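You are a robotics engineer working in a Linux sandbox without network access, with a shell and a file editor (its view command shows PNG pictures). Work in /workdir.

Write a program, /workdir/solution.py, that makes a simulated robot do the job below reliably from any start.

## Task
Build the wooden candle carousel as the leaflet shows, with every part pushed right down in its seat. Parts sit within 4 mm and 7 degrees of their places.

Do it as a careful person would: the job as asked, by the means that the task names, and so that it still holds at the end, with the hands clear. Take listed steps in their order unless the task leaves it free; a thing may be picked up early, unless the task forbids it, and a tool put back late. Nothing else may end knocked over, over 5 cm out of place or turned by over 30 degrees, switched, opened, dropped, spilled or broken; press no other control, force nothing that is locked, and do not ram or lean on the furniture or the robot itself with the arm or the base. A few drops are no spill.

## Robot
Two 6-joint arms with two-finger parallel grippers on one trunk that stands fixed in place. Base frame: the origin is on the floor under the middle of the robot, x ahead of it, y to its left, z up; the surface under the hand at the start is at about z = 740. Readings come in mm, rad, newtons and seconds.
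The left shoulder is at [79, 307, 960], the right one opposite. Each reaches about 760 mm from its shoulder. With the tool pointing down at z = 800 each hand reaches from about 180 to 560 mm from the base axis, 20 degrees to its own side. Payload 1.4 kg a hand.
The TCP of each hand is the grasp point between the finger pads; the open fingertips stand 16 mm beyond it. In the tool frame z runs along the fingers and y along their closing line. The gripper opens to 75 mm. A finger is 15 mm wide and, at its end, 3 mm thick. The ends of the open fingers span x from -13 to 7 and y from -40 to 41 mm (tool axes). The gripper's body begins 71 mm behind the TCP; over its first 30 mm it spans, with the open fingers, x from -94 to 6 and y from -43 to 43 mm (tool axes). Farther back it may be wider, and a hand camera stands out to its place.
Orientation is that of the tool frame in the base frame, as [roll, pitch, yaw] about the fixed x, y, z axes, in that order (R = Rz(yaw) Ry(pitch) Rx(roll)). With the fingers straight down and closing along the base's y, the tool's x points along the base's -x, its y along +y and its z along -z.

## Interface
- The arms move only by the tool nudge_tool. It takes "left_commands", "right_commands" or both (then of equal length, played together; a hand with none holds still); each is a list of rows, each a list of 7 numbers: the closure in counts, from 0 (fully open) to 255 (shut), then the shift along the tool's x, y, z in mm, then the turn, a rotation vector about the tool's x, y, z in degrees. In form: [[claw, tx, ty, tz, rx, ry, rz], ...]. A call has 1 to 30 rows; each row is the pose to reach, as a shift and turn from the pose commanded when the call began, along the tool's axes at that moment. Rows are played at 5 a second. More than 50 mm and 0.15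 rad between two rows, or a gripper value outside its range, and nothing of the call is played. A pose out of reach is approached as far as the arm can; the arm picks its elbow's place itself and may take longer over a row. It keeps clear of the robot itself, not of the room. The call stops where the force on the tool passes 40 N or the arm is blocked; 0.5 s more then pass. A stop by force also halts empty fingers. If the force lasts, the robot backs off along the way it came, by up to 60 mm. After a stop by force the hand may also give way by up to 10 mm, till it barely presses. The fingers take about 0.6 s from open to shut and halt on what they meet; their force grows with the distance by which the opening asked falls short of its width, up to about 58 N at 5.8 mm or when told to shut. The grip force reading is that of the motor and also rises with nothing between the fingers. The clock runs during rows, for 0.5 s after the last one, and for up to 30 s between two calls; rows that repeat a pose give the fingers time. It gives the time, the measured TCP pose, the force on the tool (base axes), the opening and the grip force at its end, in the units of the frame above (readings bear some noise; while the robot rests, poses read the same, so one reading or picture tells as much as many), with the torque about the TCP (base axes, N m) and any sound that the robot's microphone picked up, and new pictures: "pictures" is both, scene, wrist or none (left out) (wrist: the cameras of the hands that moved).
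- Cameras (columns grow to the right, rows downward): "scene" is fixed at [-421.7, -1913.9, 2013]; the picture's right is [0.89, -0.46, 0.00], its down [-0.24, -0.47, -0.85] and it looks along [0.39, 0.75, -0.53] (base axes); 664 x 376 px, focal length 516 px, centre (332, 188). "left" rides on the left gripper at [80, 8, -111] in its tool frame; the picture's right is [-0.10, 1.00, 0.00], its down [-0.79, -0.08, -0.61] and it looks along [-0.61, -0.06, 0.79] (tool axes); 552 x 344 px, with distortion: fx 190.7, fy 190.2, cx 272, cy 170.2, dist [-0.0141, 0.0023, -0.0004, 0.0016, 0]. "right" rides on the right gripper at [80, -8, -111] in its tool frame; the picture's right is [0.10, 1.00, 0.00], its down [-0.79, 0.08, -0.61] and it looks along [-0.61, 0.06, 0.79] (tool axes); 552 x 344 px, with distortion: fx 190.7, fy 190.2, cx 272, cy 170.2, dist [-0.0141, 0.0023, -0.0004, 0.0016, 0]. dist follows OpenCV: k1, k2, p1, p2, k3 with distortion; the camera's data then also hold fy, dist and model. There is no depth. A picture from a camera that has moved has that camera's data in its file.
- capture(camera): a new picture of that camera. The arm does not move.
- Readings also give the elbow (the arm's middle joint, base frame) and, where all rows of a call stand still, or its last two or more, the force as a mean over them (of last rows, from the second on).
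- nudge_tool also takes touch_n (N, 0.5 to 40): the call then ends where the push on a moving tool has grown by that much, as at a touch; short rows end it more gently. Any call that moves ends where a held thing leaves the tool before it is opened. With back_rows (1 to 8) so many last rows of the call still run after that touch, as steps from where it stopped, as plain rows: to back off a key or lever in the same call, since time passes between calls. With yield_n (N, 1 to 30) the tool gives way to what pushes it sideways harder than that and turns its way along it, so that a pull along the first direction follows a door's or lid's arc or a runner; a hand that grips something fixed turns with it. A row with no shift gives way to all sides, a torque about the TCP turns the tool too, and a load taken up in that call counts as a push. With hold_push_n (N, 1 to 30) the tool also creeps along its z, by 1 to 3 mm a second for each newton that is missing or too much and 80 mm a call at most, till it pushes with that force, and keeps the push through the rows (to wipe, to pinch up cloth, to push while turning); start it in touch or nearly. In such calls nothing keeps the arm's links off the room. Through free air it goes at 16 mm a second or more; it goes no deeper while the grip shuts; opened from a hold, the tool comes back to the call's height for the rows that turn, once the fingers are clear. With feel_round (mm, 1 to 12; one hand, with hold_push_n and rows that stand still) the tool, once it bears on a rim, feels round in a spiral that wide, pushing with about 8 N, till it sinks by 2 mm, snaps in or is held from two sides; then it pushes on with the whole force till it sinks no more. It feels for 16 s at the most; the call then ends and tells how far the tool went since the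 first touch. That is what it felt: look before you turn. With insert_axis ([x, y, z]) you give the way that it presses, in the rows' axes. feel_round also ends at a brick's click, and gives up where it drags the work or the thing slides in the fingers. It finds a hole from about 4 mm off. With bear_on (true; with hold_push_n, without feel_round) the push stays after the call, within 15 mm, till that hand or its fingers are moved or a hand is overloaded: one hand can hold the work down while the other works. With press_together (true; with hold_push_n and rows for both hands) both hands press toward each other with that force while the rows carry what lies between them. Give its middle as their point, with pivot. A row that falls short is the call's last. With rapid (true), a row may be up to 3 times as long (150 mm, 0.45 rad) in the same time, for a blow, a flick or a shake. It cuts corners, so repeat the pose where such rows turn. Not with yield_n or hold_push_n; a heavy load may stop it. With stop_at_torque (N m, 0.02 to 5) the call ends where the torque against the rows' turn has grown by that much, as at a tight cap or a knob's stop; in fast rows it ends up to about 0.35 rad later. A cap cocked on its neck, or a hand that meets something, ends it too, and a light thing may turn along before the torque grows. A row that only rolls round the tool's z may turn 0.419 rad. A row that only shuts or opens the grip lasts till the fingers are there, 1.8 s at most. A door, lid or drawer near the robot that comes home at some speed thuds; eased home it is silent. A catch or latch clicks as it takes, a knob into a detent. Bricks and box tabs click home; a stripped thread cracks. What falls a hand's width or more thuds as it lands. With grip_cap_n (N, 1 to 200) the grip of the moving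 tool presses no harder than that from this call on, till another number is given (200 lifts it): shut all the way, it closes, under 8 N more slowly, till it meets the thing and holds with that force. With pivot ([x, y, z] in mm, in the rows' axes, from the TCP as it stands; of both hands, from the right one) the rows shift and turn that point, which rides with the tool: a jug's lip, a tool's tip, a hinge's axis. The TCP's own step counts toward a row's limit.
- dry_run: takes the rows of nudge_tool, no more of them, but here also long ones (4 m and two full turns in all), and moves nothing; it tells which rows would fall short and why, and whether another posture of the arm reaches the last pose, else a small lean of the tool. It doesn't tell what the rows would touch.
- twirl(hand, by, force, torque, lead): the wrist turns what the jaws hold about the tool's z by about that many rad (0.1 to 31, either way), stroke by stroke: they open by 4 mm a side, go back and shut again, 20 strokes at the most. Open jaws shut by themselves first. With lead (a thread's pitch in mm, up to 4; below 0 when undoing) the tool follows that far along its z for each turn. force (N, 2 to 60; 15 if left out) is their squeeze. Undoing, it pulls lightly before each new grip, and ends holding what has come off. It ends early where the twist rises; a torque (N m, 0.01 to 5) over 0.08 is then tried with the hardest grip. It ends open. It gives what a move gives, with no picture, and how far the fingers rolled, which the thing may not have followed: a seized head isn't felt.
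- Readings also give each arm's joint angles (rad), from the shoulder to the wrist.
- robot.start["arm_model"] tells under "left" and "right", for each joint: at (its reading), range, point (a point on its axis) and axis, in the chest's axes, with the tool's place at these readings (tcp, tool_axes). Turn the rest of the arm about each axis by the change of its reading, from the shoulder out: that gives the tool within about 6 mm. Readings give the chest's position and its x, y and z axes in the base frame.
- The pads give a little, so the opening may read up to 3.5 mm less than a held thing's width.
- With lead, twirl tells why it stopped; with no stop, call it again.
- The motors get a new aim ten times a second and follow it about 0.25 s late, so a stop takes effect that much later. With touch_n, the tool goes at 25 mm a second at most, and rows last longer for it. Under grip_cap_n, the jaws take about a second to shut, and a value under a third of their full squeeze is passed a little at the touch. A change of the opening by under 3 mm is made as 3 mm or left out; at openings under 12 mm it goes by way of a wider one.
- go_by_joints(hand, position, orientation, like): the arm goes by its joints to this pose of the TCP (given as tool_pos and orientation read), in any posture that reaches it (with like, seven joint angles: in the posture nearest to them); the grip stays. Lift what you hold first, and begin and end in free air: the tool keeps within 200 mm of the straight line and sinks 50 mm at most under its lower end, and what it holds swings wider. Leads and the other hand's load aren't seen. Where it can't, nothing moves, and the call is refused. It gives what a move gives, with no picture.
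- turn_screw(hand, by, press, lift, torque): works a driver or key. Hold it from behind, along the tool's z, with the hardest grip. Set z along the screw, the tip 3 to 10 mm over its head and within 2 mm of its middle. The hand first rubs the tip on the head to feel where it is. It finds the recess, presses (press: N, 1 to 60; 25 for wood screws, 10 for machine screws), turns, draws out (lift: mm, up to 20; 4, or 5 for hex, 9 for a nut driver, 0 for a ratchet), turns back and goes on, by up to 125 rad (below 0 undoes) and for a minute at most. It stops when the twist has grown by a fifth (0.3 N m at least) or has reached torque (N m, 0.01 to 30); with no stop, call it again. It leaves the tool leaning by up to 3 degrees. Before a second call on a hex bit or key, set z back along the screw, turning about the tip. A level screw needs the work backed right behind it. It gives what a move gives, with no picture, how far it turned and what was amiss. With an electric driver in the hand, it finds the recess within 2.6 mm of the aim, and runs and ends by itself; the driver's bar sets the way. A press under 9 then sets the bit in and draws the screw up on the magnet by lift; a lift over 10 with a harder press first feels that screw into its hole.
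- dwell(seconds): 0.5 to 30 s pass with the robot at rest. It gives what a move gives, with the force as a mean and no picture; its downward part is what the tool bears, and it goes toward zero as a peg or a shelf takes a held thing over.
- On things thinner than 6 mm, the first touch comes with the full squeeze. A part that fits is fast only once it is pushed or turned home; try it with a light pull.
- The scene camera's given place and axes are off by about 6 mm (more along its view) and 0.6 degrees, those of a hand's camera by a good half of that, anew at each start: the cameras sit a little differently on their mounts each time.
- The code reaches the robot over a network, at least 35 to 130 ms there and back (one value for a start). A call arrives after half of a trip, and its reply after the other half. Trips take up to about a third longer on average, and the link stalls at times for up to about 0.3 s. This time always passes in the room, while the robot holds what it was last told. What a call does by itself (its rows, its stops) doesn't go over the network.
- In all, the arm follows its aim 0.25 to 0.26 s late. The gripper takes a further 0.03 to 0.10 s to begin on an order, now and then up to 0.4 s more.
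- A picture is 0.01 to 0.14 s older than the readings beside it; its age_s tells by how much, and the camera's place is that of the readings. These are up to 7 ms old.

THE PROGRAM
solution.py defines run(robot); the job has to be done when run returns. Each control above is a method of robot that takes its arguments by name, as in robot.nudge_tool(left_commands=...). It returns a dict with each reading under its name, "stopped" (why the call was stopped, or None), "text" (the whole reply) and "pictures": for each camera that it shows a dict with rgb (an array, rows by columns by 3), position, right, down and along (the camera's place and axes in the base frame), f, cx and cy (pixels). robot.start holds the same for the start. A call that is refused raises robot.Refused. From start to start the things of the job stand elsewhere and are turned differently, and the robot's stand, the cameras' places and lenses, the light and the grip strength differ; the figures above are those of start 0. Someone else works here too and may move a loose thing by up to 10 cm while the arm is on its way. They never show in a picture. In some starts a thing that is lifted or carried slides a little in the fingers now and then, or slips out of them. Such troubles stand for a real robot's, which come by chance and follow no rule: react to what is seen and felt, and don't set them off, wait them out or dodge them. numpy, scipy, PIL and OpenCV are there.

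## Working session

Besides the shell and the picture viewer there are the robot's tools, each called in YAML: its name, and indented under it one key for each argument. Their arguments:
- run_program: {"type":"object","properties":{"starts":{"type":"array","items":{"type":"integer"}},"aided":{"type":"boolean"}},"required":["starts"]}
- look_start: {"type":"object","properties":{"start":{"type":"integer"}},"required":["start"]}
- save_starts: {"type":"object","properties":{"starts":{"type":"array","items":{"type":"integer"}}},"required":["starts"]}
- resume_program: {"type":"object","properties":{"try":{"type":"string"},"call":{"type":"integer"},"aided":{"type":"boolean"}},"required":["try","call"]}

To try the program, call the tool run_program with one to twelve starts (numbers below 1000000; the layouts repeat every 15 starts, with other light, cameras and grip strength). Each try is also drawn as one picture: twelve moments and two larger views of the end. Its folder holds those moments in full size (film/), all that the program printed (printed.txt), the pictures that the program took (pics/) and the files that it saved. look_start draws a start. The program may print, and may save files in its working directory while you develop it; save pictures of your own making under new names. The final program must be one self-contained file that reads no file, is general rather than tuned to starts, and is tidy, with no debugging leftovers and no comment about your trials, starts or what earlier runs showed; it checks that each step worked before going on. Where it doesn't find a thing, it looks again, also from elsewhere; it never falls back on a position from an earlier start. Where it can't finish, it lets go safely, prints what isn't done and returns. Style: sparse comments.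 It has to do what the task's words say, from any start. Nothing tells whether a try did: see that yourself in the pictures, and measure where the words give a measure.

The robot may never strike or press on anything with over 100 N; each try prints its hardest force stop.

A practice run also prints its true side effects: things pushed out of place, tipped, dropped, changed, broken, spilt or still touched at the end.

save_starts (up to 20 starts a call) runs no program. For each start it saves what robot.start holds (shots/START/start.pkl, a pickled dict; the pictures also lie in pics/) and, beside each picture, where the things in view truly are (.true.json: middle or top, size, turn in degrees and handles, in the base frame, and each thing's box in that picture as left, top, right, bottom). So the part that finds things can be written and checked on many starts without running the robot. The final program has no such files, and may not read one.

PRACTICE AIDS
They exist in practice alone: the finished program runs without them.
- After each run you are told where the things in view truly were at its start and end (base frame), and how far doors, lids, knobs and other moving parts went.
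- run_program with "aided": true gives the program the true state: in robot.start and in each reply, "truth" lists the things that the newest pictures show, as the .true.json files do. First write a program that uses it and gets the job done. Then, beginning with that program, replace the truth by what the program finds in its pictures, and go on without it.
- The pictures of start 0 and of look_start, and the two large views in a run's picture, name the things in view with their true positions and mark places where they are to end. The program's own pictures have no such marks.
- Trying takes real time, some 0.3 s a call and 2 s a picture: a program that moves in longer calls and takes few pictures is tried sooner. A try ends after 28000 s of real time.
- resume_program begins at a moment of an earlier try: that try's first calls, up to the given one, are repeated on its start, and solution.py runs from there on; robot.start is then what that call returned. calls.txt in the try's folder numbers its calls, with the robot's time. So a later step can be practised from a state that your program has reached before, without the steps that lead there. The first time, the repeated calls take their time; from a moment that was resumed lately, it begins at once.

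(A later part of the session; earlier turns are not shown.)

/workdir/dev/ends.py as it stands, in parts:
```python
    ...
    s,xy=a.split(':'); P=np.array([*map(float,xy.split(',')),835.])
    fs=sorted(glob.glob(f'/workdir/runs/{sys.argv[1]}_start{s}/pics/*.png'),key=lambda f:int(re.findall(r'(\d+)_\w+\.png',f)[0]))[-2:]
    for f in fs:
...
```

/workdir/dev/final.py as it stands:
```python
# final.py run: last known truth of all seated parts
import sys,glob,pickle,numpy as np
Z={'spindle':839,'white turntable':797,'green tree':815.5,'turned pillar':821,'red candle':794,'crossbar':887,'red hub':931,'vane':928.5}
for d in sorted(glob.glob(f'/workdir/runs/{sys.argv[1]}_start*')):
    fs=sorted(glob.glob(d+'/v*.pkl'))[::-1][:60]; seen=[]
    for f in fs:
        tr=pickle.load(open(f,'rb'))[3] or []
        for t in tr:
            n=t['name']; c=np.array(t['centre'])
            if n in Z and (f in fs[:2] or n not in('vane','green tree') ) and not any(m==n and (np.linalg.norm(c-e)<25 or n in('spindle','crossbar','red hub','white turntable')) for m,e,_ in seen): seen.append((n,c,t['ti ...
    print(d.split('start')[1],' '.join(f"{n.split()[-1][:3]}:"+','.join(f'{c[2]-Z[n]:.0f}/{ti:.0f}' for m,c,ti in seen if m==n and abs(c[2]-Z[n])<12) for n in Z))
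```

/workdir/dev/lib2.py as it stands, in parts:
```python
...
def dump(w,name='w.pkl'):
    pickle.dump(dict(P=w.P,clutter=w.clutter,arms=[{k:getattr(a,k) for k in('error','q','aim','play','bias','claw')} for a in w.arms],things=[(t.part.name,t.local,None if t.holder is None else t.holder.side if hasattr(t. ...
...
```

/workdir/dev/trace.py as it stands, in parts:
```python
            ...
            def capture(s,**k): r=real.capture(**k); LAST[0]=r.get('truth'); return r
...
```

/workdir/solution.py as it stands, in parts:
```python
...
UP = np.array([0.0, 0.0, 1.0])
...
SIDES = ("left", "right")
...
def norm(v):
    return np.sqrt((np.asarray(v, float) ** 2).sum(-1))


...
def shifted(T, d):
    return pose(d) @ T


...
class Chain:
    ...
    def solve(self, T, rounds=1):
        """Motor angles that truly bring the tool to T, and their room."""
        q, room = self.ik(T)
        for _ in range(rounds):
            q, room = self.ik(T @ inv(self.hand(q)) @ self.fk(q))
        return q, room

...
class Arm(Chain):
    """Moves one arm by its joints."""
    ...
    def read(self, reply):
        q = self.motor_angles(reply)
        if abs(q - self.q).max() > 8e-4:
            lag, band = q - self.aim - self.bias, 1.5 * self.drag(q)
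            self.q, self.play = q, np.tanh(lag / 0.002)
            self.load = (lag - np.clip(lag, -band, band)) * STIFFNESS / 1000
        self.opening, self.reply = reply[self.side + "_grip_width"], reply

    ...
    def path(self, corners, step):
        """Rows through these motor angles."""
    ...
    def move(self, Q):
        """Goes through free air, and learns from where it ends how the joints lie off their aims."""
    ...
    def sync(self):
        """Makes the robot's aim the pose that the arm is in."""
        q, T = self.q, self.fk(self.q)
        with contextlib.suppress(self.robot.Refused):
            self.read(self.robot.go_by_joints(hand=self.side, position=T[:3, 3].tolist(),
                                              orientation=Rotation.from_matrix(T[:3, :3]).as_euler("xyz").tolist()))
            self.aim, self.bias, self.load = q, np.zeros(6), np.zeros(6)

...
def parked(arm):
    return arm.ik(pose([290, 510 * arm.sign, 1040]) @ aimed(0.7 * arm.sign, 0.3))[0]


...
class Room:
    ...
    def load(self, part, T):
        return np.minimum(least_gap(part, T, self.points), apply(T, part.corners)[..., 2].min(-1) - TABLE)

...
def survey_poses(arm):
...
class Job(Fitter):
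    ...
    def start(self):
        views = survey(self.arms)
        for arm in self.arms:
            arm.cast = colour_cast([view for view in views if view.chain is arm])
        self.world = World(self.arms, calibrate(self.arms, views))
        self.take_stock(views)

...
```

View /workdir/v/b.png

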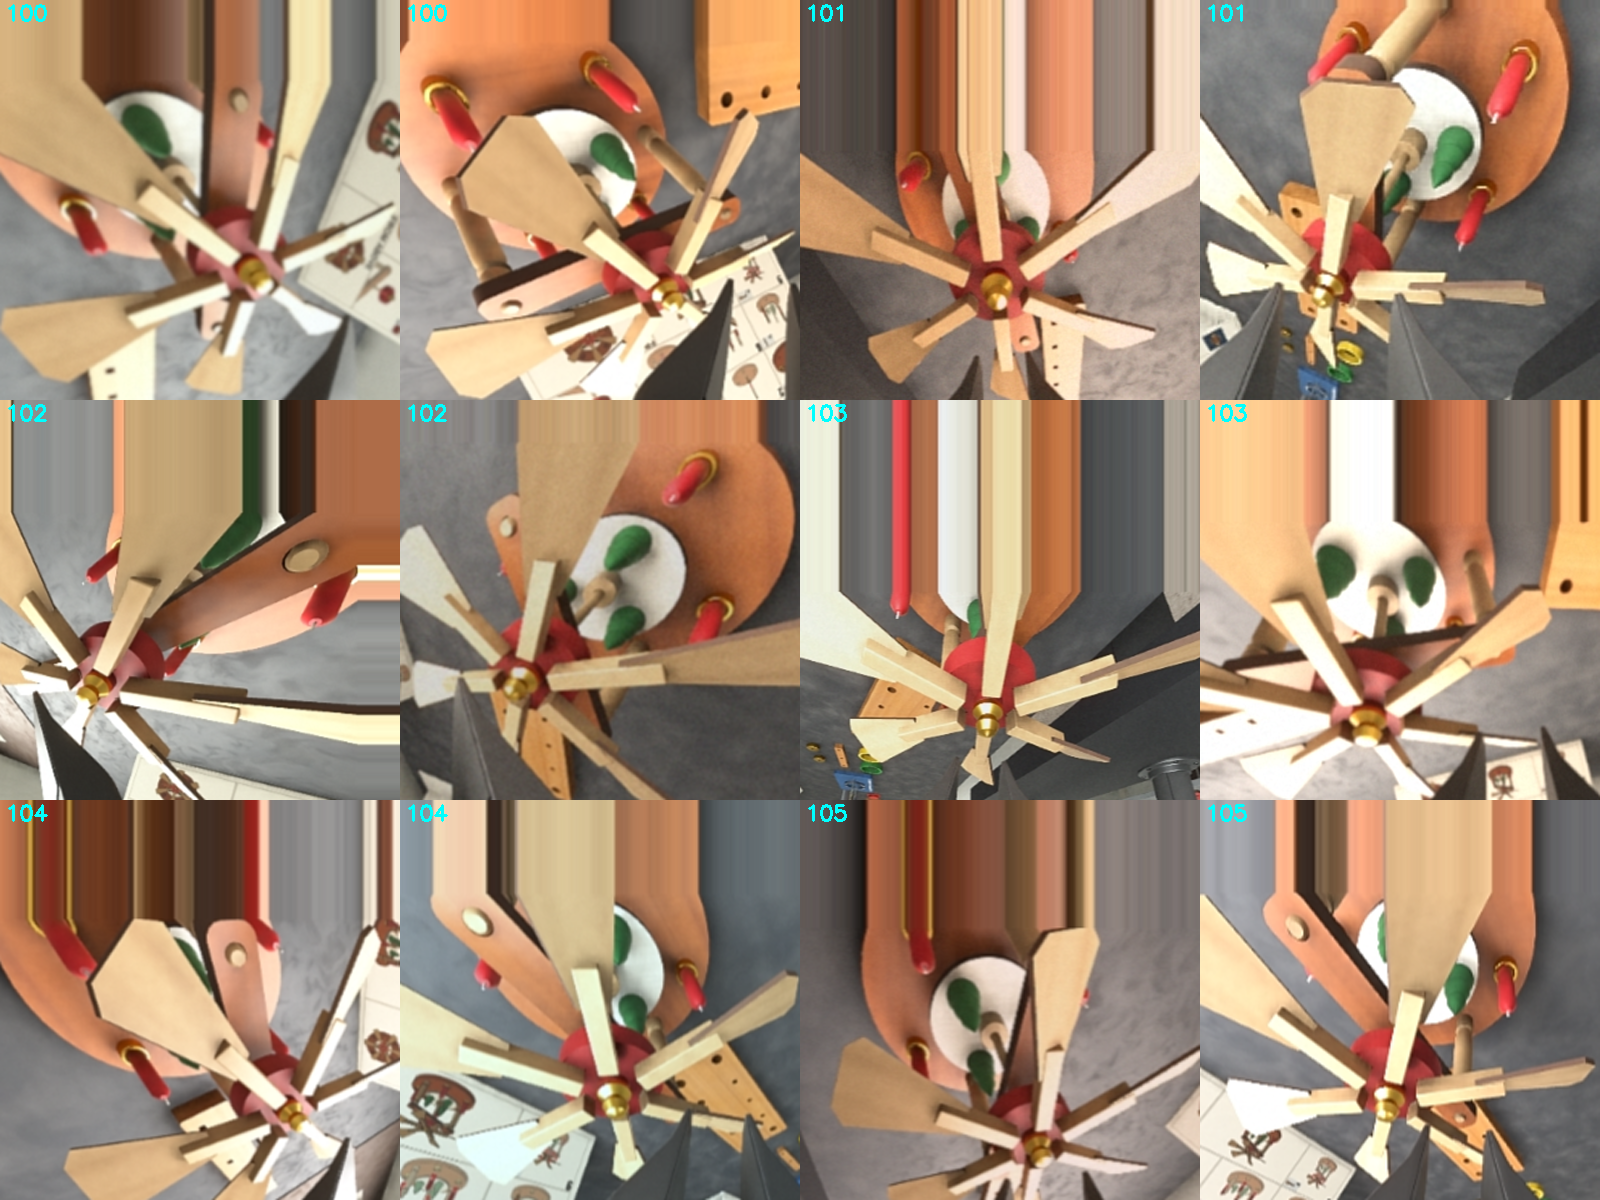

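View /workdir/v/a.png

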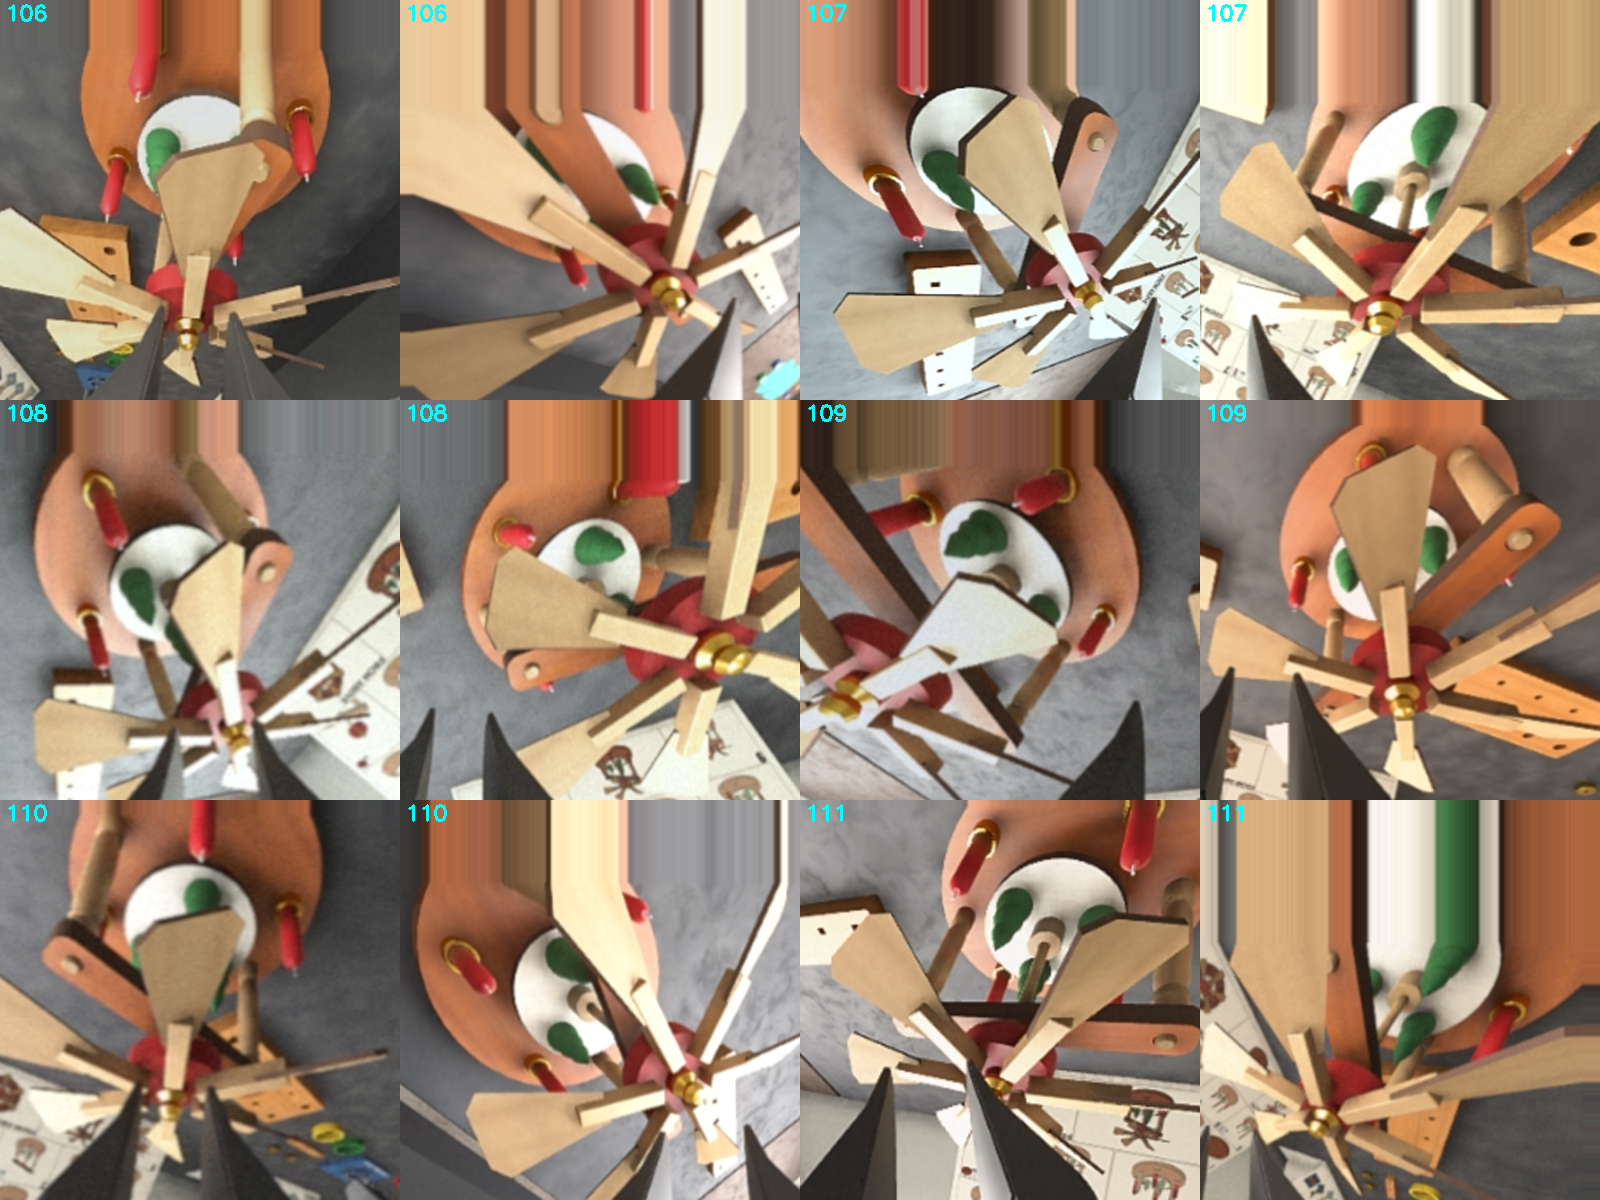

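```bash
cd /workdir && cat > dev/ends2.py <<'E'
import sys,glob,json,cv2,numpy as np
rows=[]
C=np.array([-421.7,-1913.9,2013]); R=np.array([[.89,-.46,0],[-.24,-.47,-.85],[.39,.75,-.53]])
for a in sys.argv[2:]:
    s,xy=a.split(':'); f=sorted(glob.glob(f'/workdir/runs/{sys.argv[1]}_start{s}/film/*.png'))[-1]; im=cv2.imread(f)
    hsv=cv2.cvtColor(im,cv2.COLOR_BGR2HSV); m=((hsv[...,0]>4)&(hsv[...,0]<13)&(hsv[...,1]>110)&(hsv[...,2]>120)).astype(np.float32)
    y,x=np.unravel_index(cv2.GaussianBlur(m,(0,0),im.shape[1]/60).argmax(),m.shape); r=im.shape[1]//11
    o=cv2.resize(cv2.getRectSubPix(im,(2*r,2*r),(float(x),float(y-r/3))),(400,400),interpolation=cv2.INTER_CUBIC)
    cv2.putText(o,s,(5,20),0,.7,(255,255,0),2); rows.append(o)
print(im.shape)
cv2.imwrite('/workdir/v/a.png',np.vstack([np.hstack(rows[k:k+4]) for k in range(0,len(rows),4)]))
E
python3 dev/ends2.py 040 100: 101: 102: 103: 104: 105: 106: 107: 108: 109: 110: 111:; tail -5 runs/040_start101/calls.txt | cut -c1-250
```

```text
(400, 640, 3)
1212 1734.0 s nudge_tool
1213 1740.3 s nudge_tool
1214 1740.4 s capture
1215 1747.5 s nudge_tool
1216 1748.3 s nudge_tool
```

View /workdir/v/a.png

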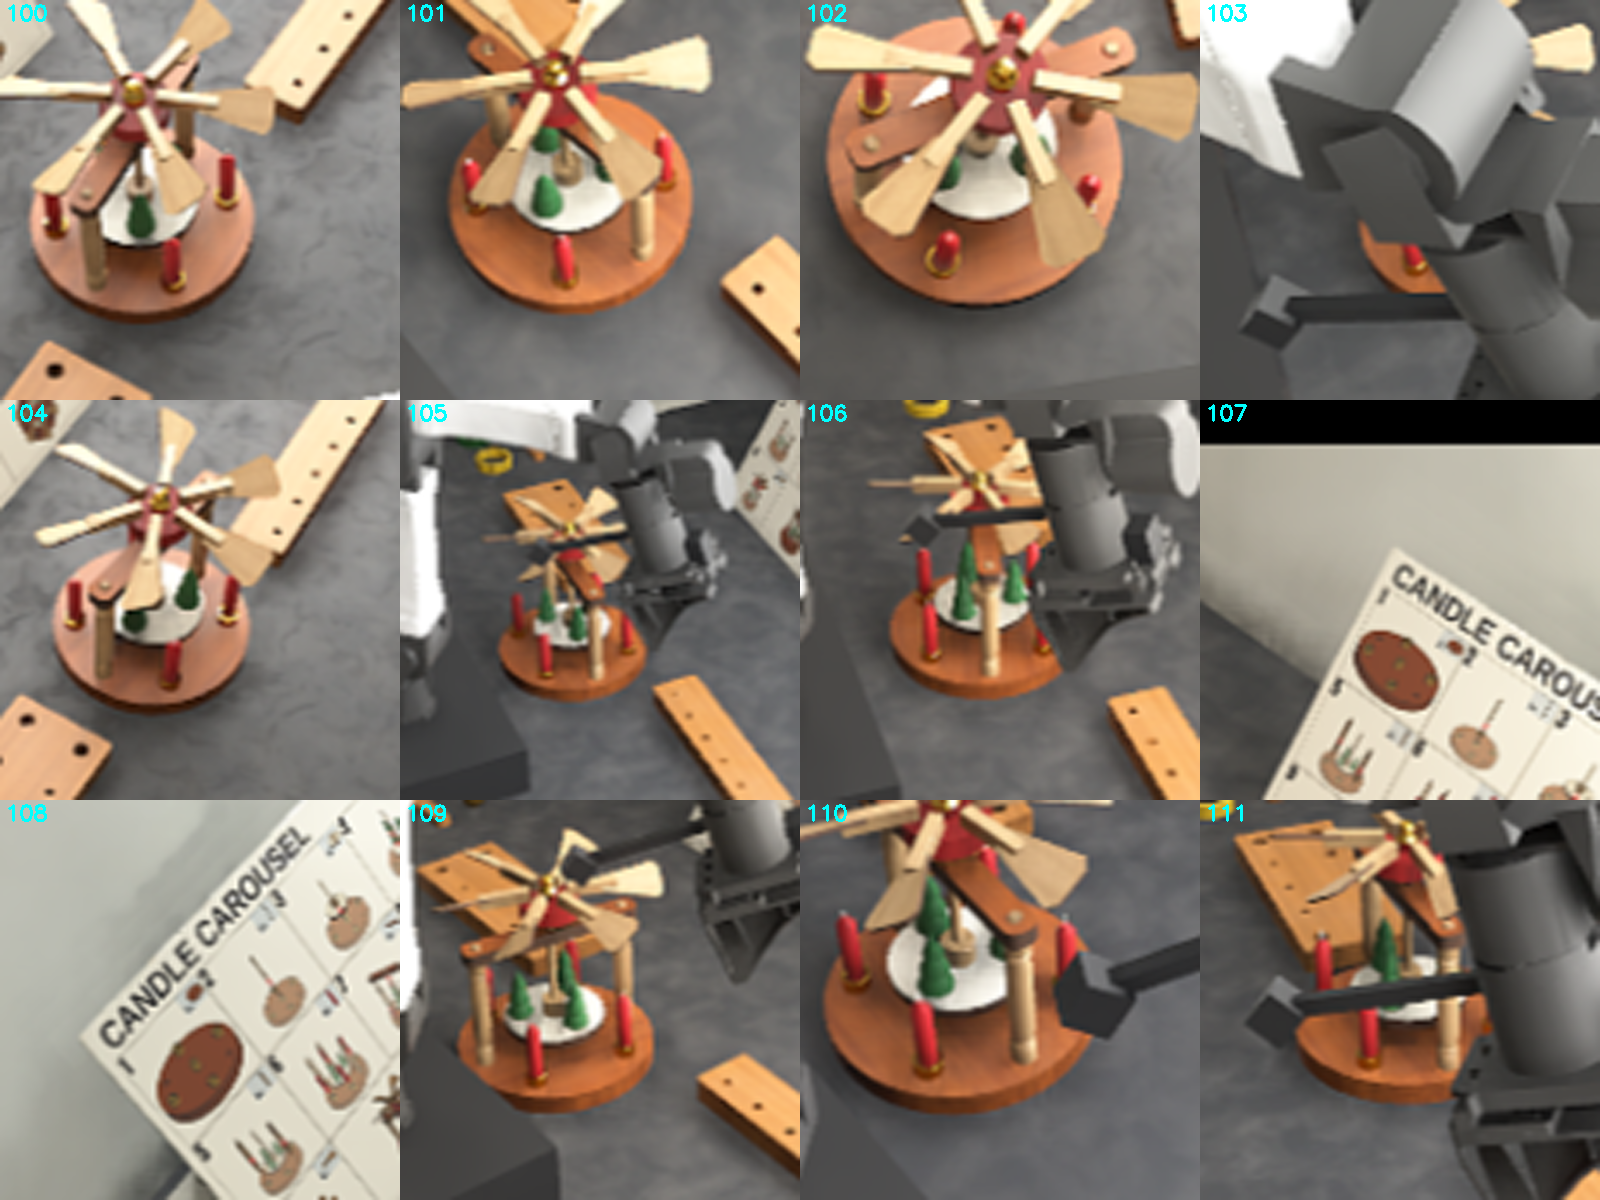

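save_starts:
  starts: [100,101,102,103,104,105,106,107,108,109,110,111]

```text
shots/100: start.pkl, pics/000_scene.true.json, pics/000_right.true.json, pics/000_left.true.json
shots/101: start.pkl, pics/000_scene.true.json, pics/000_right.true.json, pics/000_left.true.json
shots/102: start.pkl, pics/000_scene.true.json, pics/000_right.true.json, pics/000_left.true.json
shots/103: start.pkl, pics/000_scene.true.json, pics/000_right.true.json, pics/000_left.true.json
shots/104: start.pkl, pics/000_scene.true.json, pics/000_right.true.json, pics/000_left.true.json
shots/105: start.pkl, pics/000_scene.true.json, pics/000_right.true.json, pics/000_left.true.json
shots/106: start.pkl, pics/000_scene.true.json, pics/000_right.true.json, pics/000_left.true.json
shots/107: start.pkl, pics/000_scene.true.json, pics/000_right.true.json, pics/000_left.true.json
shots/108: start.pkl, pics/000_scene.true.json, pics/000_right.true.json, pics/000_left.true.json
shots/109: start.pkl, pics/000_scene.true.json, pics/000_right.true.json, pics/000_left.true.json
shots/110: start.pkl, pics/000_scene.true.json, pics/000_right.true.json, pics/000_left.true.json
shots/111: start.pkl, pics/000_scene.true.json, pics/000_right.true.json, pics/000_left.true.json
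```

```bash
cd /workdir && export OMP_NUM_THREADS=1 OPENBLAS_NUM_THREADS=1; cmp solution.py /tmp/final_040.py && mkdir -p keep && cp solution.py keep/final_040.py; python3 dev/final.py 039 | cat; python3 - <<'E'
import pickle,glob
f=sorted(glob.glob('/workdir/runs/039_start29/v*.pkl'))[-1]
import sys; sys.path.insert(0,'/workdir')
try:
    print(pickle.load(open(f,'rb'))[3][:3])
except Exception as e: print(e)
E
grep -n "RESUME" -A12 dev/trace.py | head -50
```

```text
29 spi:0/1 tur:0/1 tre:-0/1,0/1,0/1 pil:0/0,0/0 can: cro:0/0 hub:0/1 van:-2/4,-0/4,0/3,-0/4,0/3,2/2
30 spi:0/1 tur:0/1 tre:0/1,0/1,-0/1 pil:0/0,0/0 can:0/0 cro:0/0 hub:0/2 van:-2/5,0/3,-2/5,2/2,-0/4,2/2
31 spi:0/1 tur:0/1 tre:-0/1,0/1,0/1 pil:0/0,0/0 can:0/0,0/0 cro:0/0 hub:0/0 van:-0/3,0/3,0/3,0/3,-0/3,-0/3
32 spi:0/1 tur:0/1 tre:-0/1,0/1,0/1 pil:0/0,0/0 can: cro:0/0 hub:0/1 van:-0/3,-0/3,-2/4,0/2,-0/4,0/2
33 spi:0/0 tur:0/0 tre:0/0,0/0,0/0 pil:0/0,0/0 can:0/0 cro:0/0 hub: van:
34 spi:0/0 tur:0/0 tre:0/0,-0/0,0/0 pil:0/0,0/0 can: cro:0/0 hub:0/0 van:0/3,-0/3,-0/3,-0/4,0/3,0/3
35 spi:0/2 tur:0/2 tre:-0/2,0/2,2/2 pil:1/1,1/1 can: cro:0/1 hub:0/3 van:0/5,-0/5,-4/6,4/1,-4/6
36 spi:0/1 tur:0/1 tre:-0/1,0/1,-0/1 pil:0/0,0/0 can:0/0,0/0 cro:0/0 hub:0/1 van:-0/4,-0/3,0/2,0/3,-0/3,0/3
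37 spi:0/0 tur:0/0 tre:0/0,0/0,0/0 pil:0/0,0/0 can: cro:0/0 hub:0/0 van:0/3,-0/3,0/3,-0/3,0/3,-0/3
39 spi:0/1 tur:0/1 tre:0/1,0/1,-0/1 pil:0/0,0/0 can:0/0,0/0 cro:0/0 hub:0/1 van:-0/4,-0/4,0/2,0/3,-2/4,2/2
41 spi:0/1 tur:0/1 tre:-0/1,0/1,0/1 pil:0/0,0/0 can:0/0 cro:0/0 hub:0/1 van:-0/4,-0/3,-0/4,0/3,0/2,0/3
42 spi:0/1 tur:0/1 tre:0/1,-0/1,0/1 pil:0/0,0/0 can: cro:0/0 hub:0/1 van:0/3,0/3,-0/4,-0/3,0/3,-0/4
[{'name': 'carousel base', 'centre': [461.0, -141.0, 758.0], 'size': [196.0, 196.0, 36.0], 'yaw': -98.0, 'tilt': 0, 'foot_top_z': [740.0, 776.0]}, {'name': 'spindle', 'centre': [460.0, -140.0, 839.0], 'size': [18.0, 18.0, 189.0], 'yaw': -16.0, 'tilt': 1, 'foot_top_z': [745.0, 934.0]}, {'name': 'white turntable', 'centre': [461.0, -141.0, 797.0], 'size': [100.0, 100.0, 27.0], 'yaw': -142.0, 'tilt': 1, 'foot_top_z': [783.0, 812.0]}]
89:    if RESUME:
90:        st=pickle.load(open(os.path.dirname(RESUME)+'/start.pkl','rb'))
91-        for k in ('arm_model','chest position'): robot.start[k]=st[k]
92-    pickle.dump({k:v for k,v in robot.start.items() if k!='pictures'},open('start.pkl','wb'))
93-    if hasattr(robot,'capture'):
94-        class Spy:
95-            def __getattr__(s,k): return getattr(real,k)
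96-            def capture(s,**k): r=real.capture(**k); LAST[0]=r.get('truth'); return r
97-        real,robot=robot,Spy()
98-    _init=Job.__init__
99-    def init(self,robot):
100-        global JOB
101-        _init(self,robot); JOB=self
102-    Job.__init__=init
103:    if RESUME:
104-        def start(self):
105:            restore(self,pickle.load(open(RESUME,'rb')))
106-            for a in self.arms:
107-                if abs(a.motor_angles(robot.start)-a.q).max()>.003: note('resume mismatch',a.side,a.motor_angles(robot.start)-a.q)
108-        Job.start=start
109-    try: _run(robot)
110-    except SystemExit: print('stopped by file')
111-    except BaseException: note(traceback.format_exc()); print(traceback.format_exc()[-600:])
112-    note('END cpu %.0f'%time.process_time())
```

```bash
cd /workdir && cat > dev/measure.py <<'E'


# throwaway: looks at the finished carousel and prints the true poses
def run(robot):
    import pickle, glob, json
    starts = {f: pickle.load(open(f, 'rb')) for f in glob.glob('/workdir/shots/1??/start.pkl')}
    ends = json.load(open('/workdir/dev/ends.json'))
    key = min(ends, key=lambda k: abs(ends[k] - robot.start['time']))
    for k in ('arm_model', 'chest position'):
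        robot.start[k] = starts[f'/workdir/shots/{key}/start.pkl'][k]
    seen = []
    def keep(truth):
        for t in truth or []:
            if not any(s['name'] == t['name'] and norm(np.subtract(s['centre'], t['centre'])) < 15 for s in seen):
                seen.append(t)
    keep(robot.start.get('truth')); keep(robot.capture(camera='scene').get('truth'))
    arms = [Arm(robot, side) for side in SIDES]
    arms[0].other, arms[1].other = arms[::-1]
    for arm in arms:
        arm.sync()
    count = lambda n: sum(s['name'] == n for s in seen)
    for arm in arms:
        poses = shifted(survey_poses(arm), UP * 25)
        for q in arm.solve(poses)[0]:
            if count('red candle') >= 4 and count('green tree') >= 3 and count('spindle'):
                break
            arm.move(arm.path([arm.q, q], 40))
            keep(robot.capture(camera=arm.side).get('truth'))
        arm.move(arm.path([arm.q, parked(arm)], 40))
    json.dump(seen, open(f'measured.json', 'w'))
    base = np.array(next(s['centre'] for s in seen if s['name'] == 'carousel base'))
    for name in ('spindle', 'white turntable', 'green tree', 'turned pillar', 'red candle', 'crossbar', 'red hub', 'vane'):
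        print(key, name, *[f"r{norm((s['centre'] - base)[:2]):.0f}/z{s['centre'][2]:.0f}/t{s['tilt']}" for s in seen if s['name'] == name])
E
python3 - <<'E'
import glob,json
ends={}
for d in sorted(glob.glob('/workdir/runs/040_start*')):
    l=open(d+'/calls.txt').read().strip().split('\n')[-1].split(); ends[d[-3:]]=float(l[1]); print(d,l)
json.dump(ends,open('/workdir/dev/ends.json','w'))
E
cat keep/final_040.py dev/measure.py > solution.py
```

```text
/workdir/runs/040_start100 ['1285', '1864.7', 's', 'nudge_tool']
/workdir/runs/040_start101 ['1216', '1748.3', 's', 'nudge_tool']
/workdir/runs/040_start102 ['1355', '1924.2', 's', 'nudge_tool']
/workdir/runs/040_start103 ['1429', '2133.1', 's', 'nudge_tool']
/workdir/runs/040_start104 ['1347', '1877.4', 's', 'nudge_tool']
/workdir/runs/040_start105 ['1138', '1585.7', 's', 'nudge_tool']
/workdir/runs/040_start106 ['1076', '1557.8', 's', 'nudge_tool']
/workdir/runs/040_start107 ['1298', '1798.6', 's', 'nudge_tool']
/workdir/runs/040_start108 ['1541', '2216.7', 's', 'nudge_tool']
/workdir/runs/040_start109 ['1237', '1735.8', 's', 'nudge_tool']
/workdir/runs/040_start110 ['1184', '1707.7', 's', 'nudge_tool']
/workdir/runs/040_start111 ['1560', '2139.0', 's', 'nudge_tool']
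```

resume_program:
  try: "040_start101"
  call: 1216
  aided: true

```text
start 101: the program ran to its end; ended at 1835 s after 65 calls; force stops 0; side effects: none; picture: runs/042_start101/film.png
truly, at the start (base frame, mm): carousel base middle [475.0, 200.0, 758.0], turned -90.0 degrees; spindle middle [472.0, 460.0, 839.0], turned -86.0 degrees; white turntable middle [269.0, 620.0, 753.0], turned 81.0 degrees; green tree middle [320.0, 492.0, 750.0], turned 138.0 degrees; green tree middle [637.0, 253.0, 771.0], turned 128.0 degrees; green tree middle [412.0, 629.0, 771.0], turned -137.0 degrees; turned pillar middle [467.0, 511.0, 825.0], turned -86.0 degrees; turned pillar middle [475.0, 408.0, 825.0], turned -86.0 degrees; crossbar middle [638.0, -41.0, 747.0], turned -91.0 degrees; red hub middle [636.0, 403.0, 759.0], turned 71.0 degrees; vane middle [625.0, 153.0, 747.0], turned 48.0 degrees; vane middle [293.0, 81.0, 747.0], turned 142.0 degrees; vane middle [456.0, -52.0, 768.0], turned 1.0 degrees; vane middle [320.0, -10.0, 747.0], turned 134.0 degrees; vane middle [419.0, 63.0, 768.0], turned -176.0 degrees; vane middle [641.0, -114.0, 761.0], turned 129.0 degrees
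truly, at the end (base frame, mm): carousel base middle [355.0, 207.0, 758.0], turned -82.0 degrees; spindle middle [354.0, 208.0, 839.0], turned 43.0 degrees; white turntable middle [354.0, 207.0, 797.0], turned 172.0 degrees; green tree middle [359.0, 241.0, 815.0], turned 152.0 degrees; green tree middle [323.0, 194.0, 815.0], turned -88.0 degrees; turned pillar middle [365.0, 129.0, 821.0], turned -142.0 degrees; turned pillar middle [344.0, 284.0, 821.0], turned -104.0 degrees; crossbar middle [355.0, 207.0, 887.0], turned -82.0 degrees; red hub middle [353.0, 209.0, 931.0], turned 56.0 degrees; vane middle [411.0, 238.0, 928.0], turned 26.0 degrees; vane middle [299.0, 245.0, 927.0], turned 146.0 degrees; vane middle [349.0, 145.0, 930.0], turned -94.0 degrees; vane middle [295.0, 181.0, 929.0], turned -154.0 degrees; vane middle [357.0, 273.0, 927.0], turned 86.0 degrees; vane middle [407.0, 173.0, 929.0], turned -34.0 degrees; red candle middle [304.0, 150.0, 794.0], turned -162.0 degrees
101 spindle r1/z839/t1
101 white turntable r1/z797/t1
101 green tree r34/z815/t1 r33/z816/t1 r35/z815/t1
101 turned pillar r79/z821/t0 r78/z821/t0
101 red candle r76/z794/t0
101 crossbar r0/z887/t0
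101 red hub r3/z931/t1
101 vane r64/z928/t3 r68/z927/t4 r62/z930/t2 r65/z929/t3 r66/z927/t4 r62/z929/t2
```

```bash
cd /workdir && cp keep/final_040.py solution.py && cmp solution.py runs/040_start100/solution.py && echo restored; cat > dev/span.py <<'E'
# span.py run t0 t1 [cols] -> v/a.png
import sys,glob,re,cv2,numpy as np
run,t0,t1=sys.argv[1],float(sys.argv[2]),float(sys.argv[3]); cols=int(sys.argv[4]) if len(sys.argv)>4 else 3
calls=[l.split() for l in open(f'/workdir/runs/{run}/calls.txt') if l[0].isdigit()]
ims=[]
for c in calls:
    if t0<=float(c[1])<=t1:
        for f in glob.glob(f'/workdir/runs/{run}/pics/{int(c[0]):03d}_*.png'):
            im=cv2.imread(f); cv2.putText(im,f"{c[0]} {c[1]}s {f.split('_')[-1][:-4]}",(5,20),0,.6,(255,255,0),2); ims.append(im)
print(len(ims)); ims=ims[:cols*4]
while len(ims)%cols: ims.append(ims[0]*0)
cv2.imwrite('/workdir/v/a.png',np.vstack([np.hstack(ims[k:k+cols]) for k in range(0,len(ims),cols)]))
E
awk '$2>480 && $2<560' runs/040_start101/calls.txt | tr '\n' ';' | sed 's/nudge_tool/n/g; s/ s / /g'; python3 dev/span.py 040_start101 485 570
```

```text
restored
300 484.1 n;301 486.3 n;302 486.3 capture;303 488.5 n;304 488.6 capture;305 490.1 n;306 491.1 n;307 492.1 n;308 493.1 n;309 494.3 n;310 497.2 n;311 501.4 n;312 502.4 n;313 503.6 n;314 505.2 n;315 505.3 capture;316 510.2 n;317 511.2 n;318 511.3 capture;319 512.9 n;320 513.7 go_by_joints;321 514.4 go_by_joints;322 516.1 n;323 523.8 n;324 523.8 capture;325 525.7 n;326 525.8 capture;327 527.3 n;328 528.3 n;329 529.2 n;330 530.6 n;331 531.6 n;332 532.6 n;333 535.0 n;334 537.0 n;335 537.8 go_by_joints;336 538.5 go_by_joints;337 541.1 n;338 541.1 capture;339 544.0 n;340 545.0 n;341 545.1 capture;342 547.6 n;343 547.7 capture;344 549.1 n;345 550.1 n;346 551.1 n;347 552.1 n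;348 553.5 n;349 554.5 n;350 555.5 n;351 556.5 n;352 557.5 n;353 558.5 n;13
```

View /workdir/v/a.png

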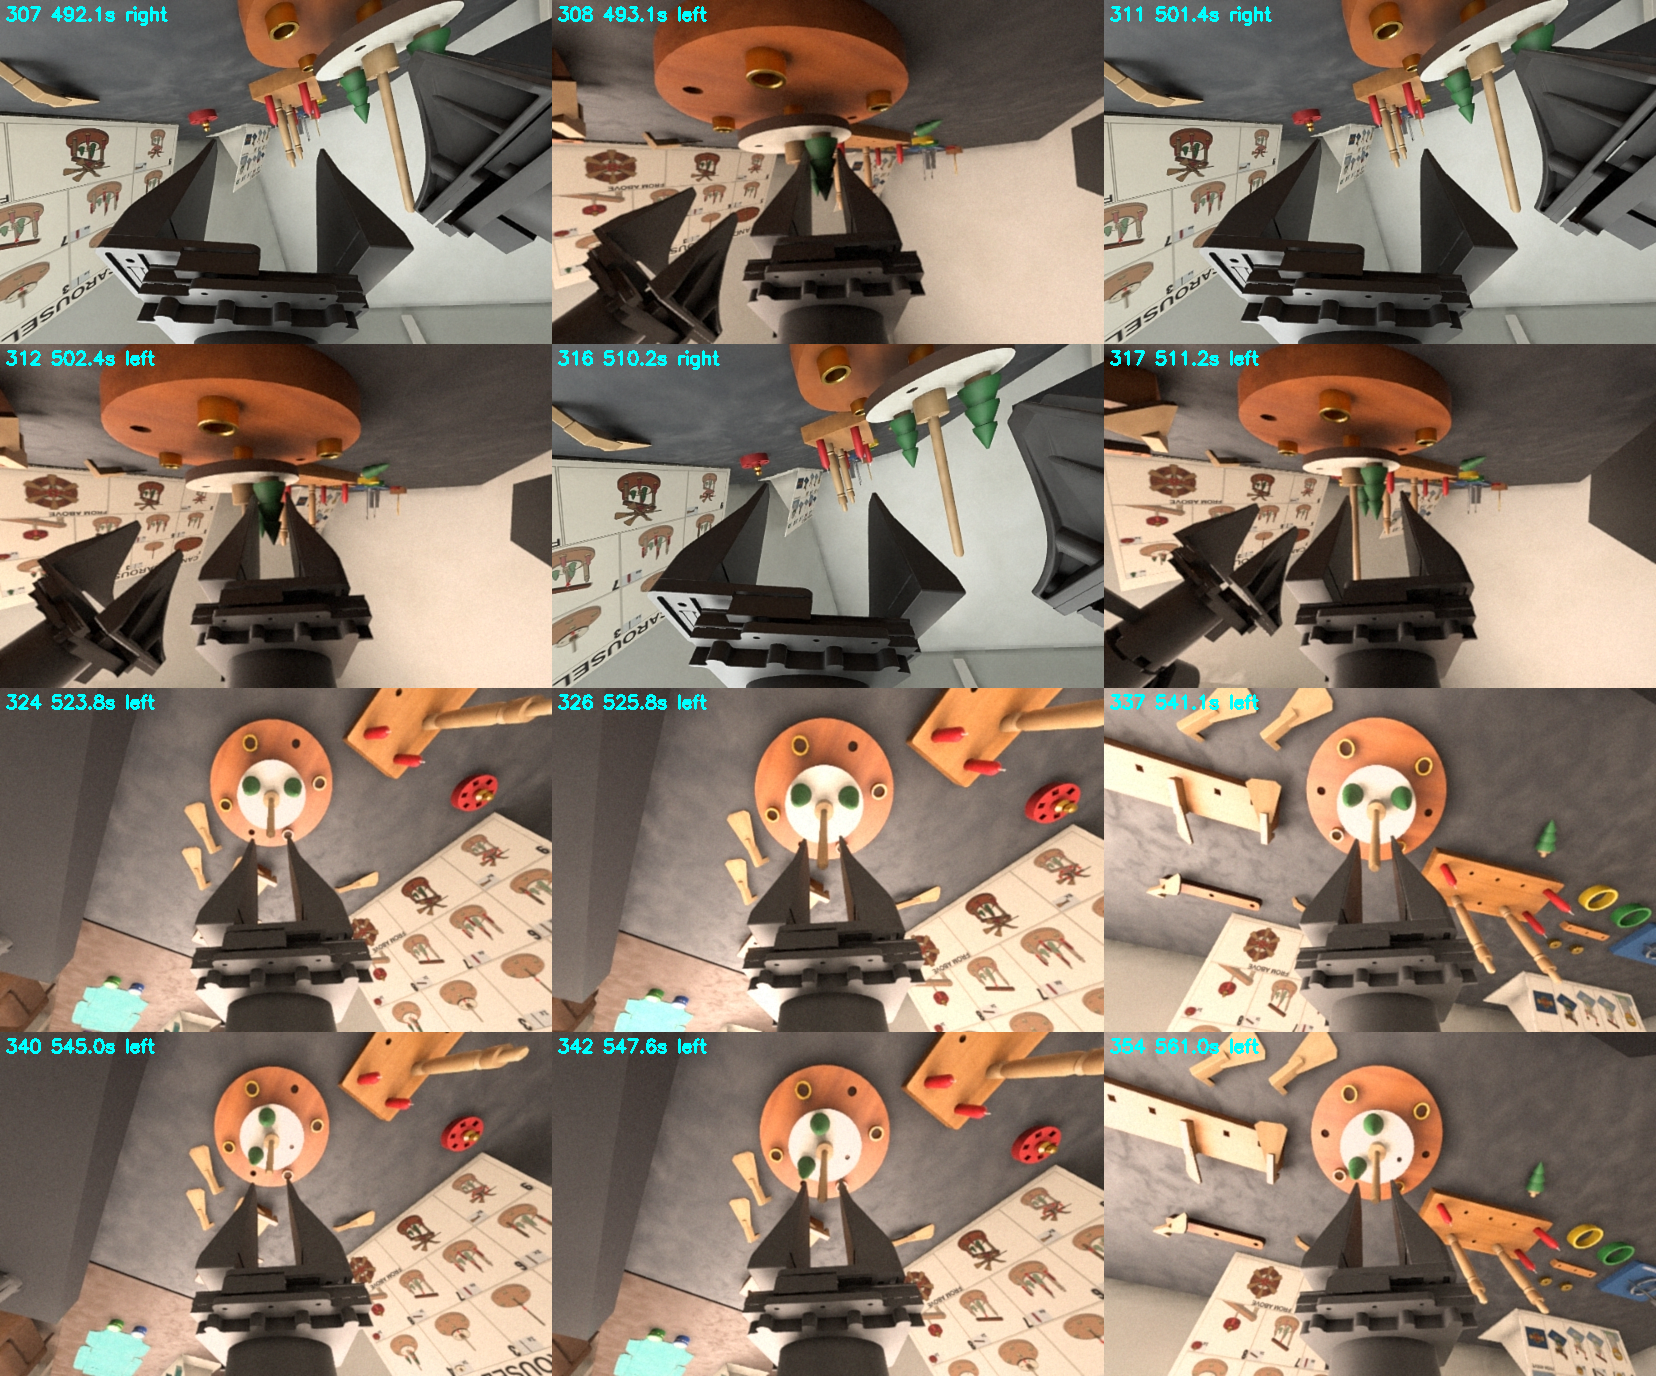

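```bash
cd /workdir && python3 dev/span.py 040_start103 1545 1625; awk '$2>1555 && $2<1610' runs/040_start103/calls.txt | tr '\n' ';' | sed 's/nudge_tool/n/g; s/ s / /g'
```

```text
13
1052 1560.9 n;1053 1562.1 n;1054 1568.4 n;1055 1569.3 n;1056 1569.4 capture;1057 1572.3 n;1058 1572.4 capture;1059 1574.7 n;1060 1575.7 n;1061 1577.2 n;1062 1578.2 n;1063 1580.8 n;1064 1581.6 go_by_joints;1065 1582.5 go_by_joints;1066 1584.3 n;1067 1592.5 n;1068 1596.6 n;1069 1597.7 n;1070 1597.8 capture;1071 1600.0 n;1072 1600.1 capture;1073 1603.9 n;1074 1604.1 capture;1075 1605.0 go_by_joints;1076 1605.9 go_by_joints;
```

View /workdir/v/a.png

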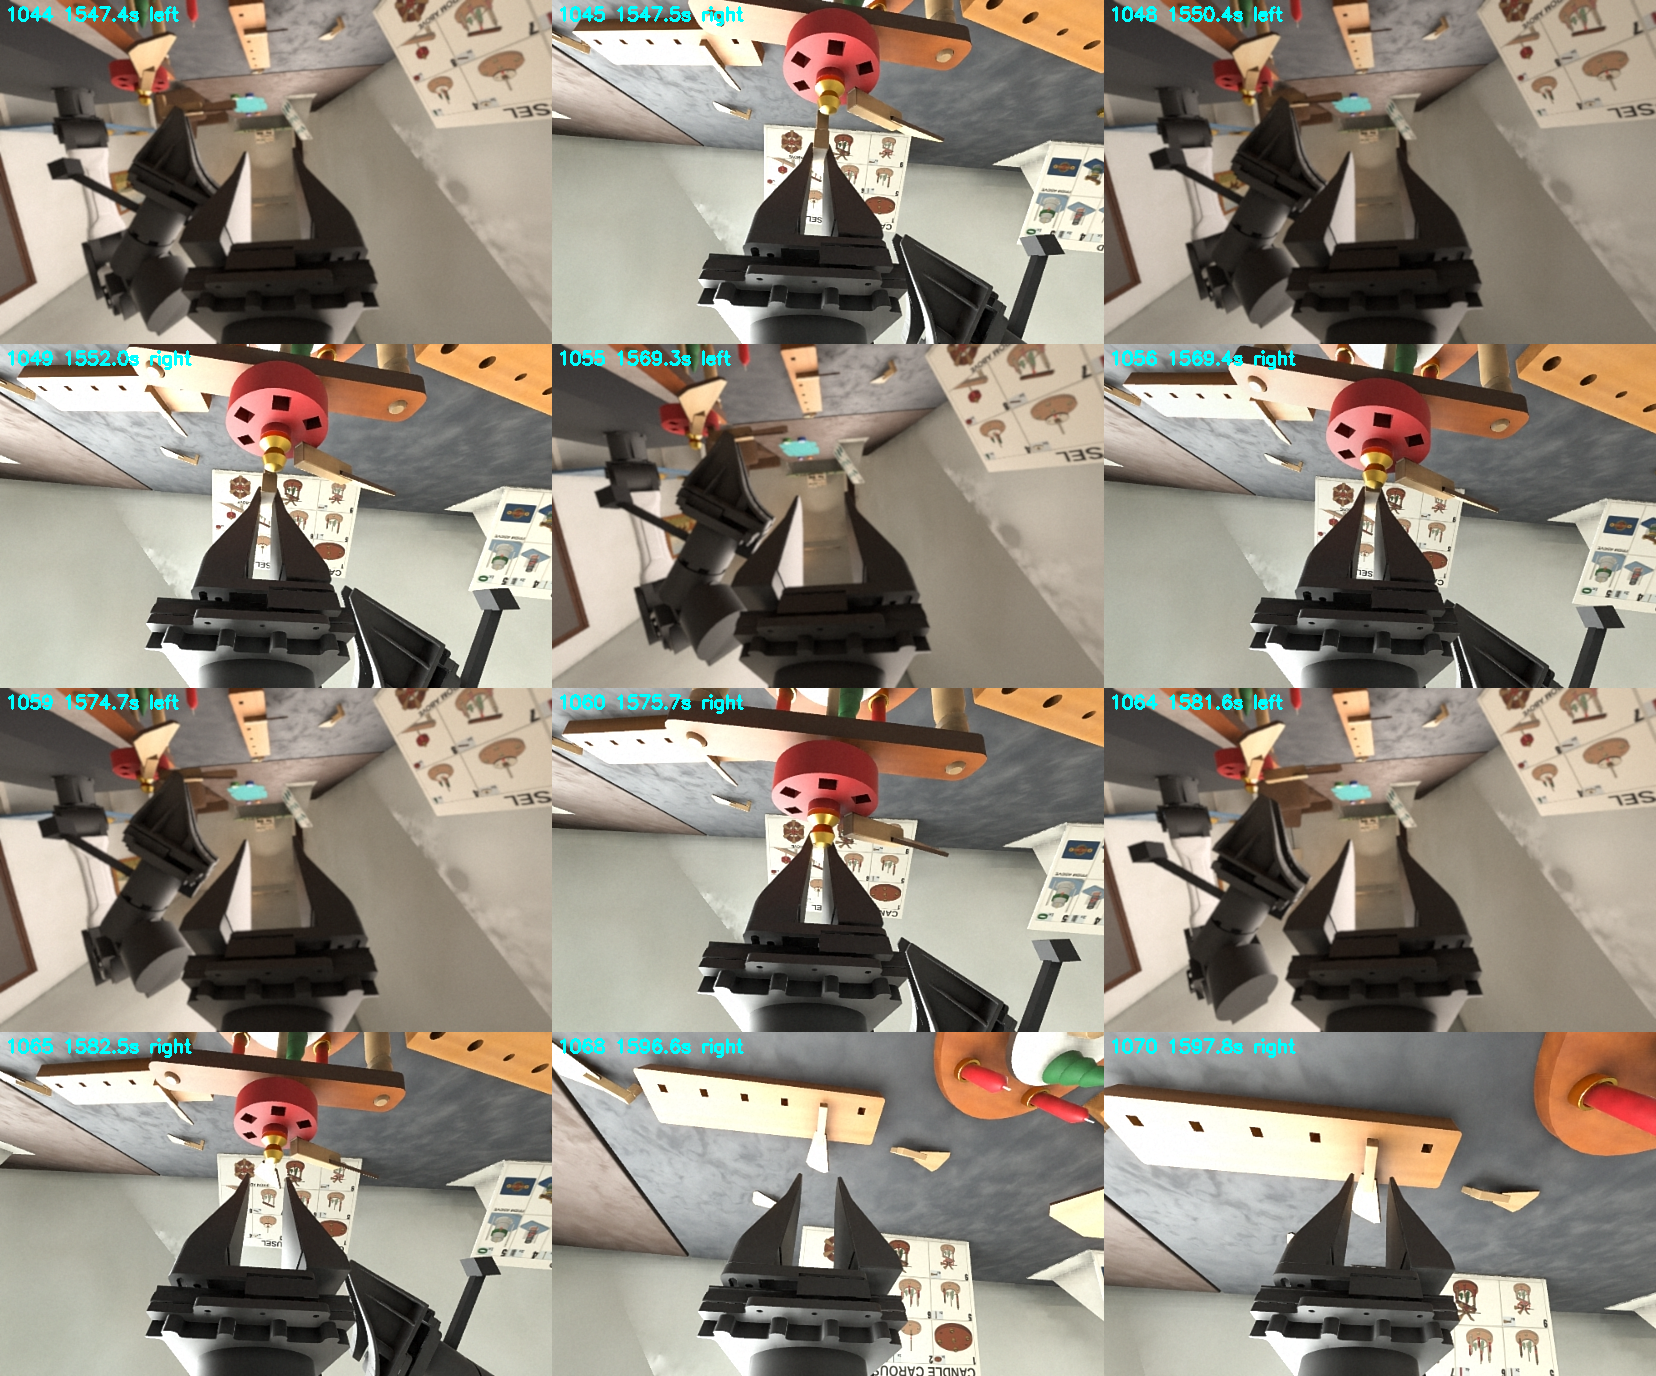

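```bash
cd /workdir && cat > dev/span.py <<'E'
# span.py run t0 t1 [cols] -> v/a.png
import sys,glob,re,cv2,numpy as np
run,t0,t1=sys.argv[1],float(sys.argv[2]),float(sys.argv[3]); cols=int(sys.argv[4]) if len(sys.argv)>4 else 3
caps=[l.split() for l in open(f'/workdir/runs/{run}/calls.txt') if 'capture' in l]
fs=sorted((f for f in glob.glob(f'/workdir/runs/{run}/pics/*.png') if '/000_' not in f),key=lambda f:int(re.findall(r'(\d+)_\w+\.png',f)[0]))
ims=[]; print(len(caps),len(fs))
for c,f in zip(caps,fs):
    if t0<=float(c[1])<=t1:
        im=cv2.imread(f); cv2.putText(im,f"{c[0]} {c[1]}s {f.split('/')[-1][:-4]}",(5,20),0,.6,(255,255,0),2); ims.append(im)
print(len(ims)); ims=ims[:cols*4]
while len(ims)%cols: ims.append(ims[0]*0)
cv2.imwrite('/workdir/v/a.png',np.vstack([np.hstack(ims[k:k+cols]) for k in range(0,len(ims),cols)]))
E
python3 dev/span.py 040_start101 500 548 && cp v/a.png v/b.png; python3 dev/span.py 040_start103 1550 1615
```

```text
347 347
7
390 390
7
```

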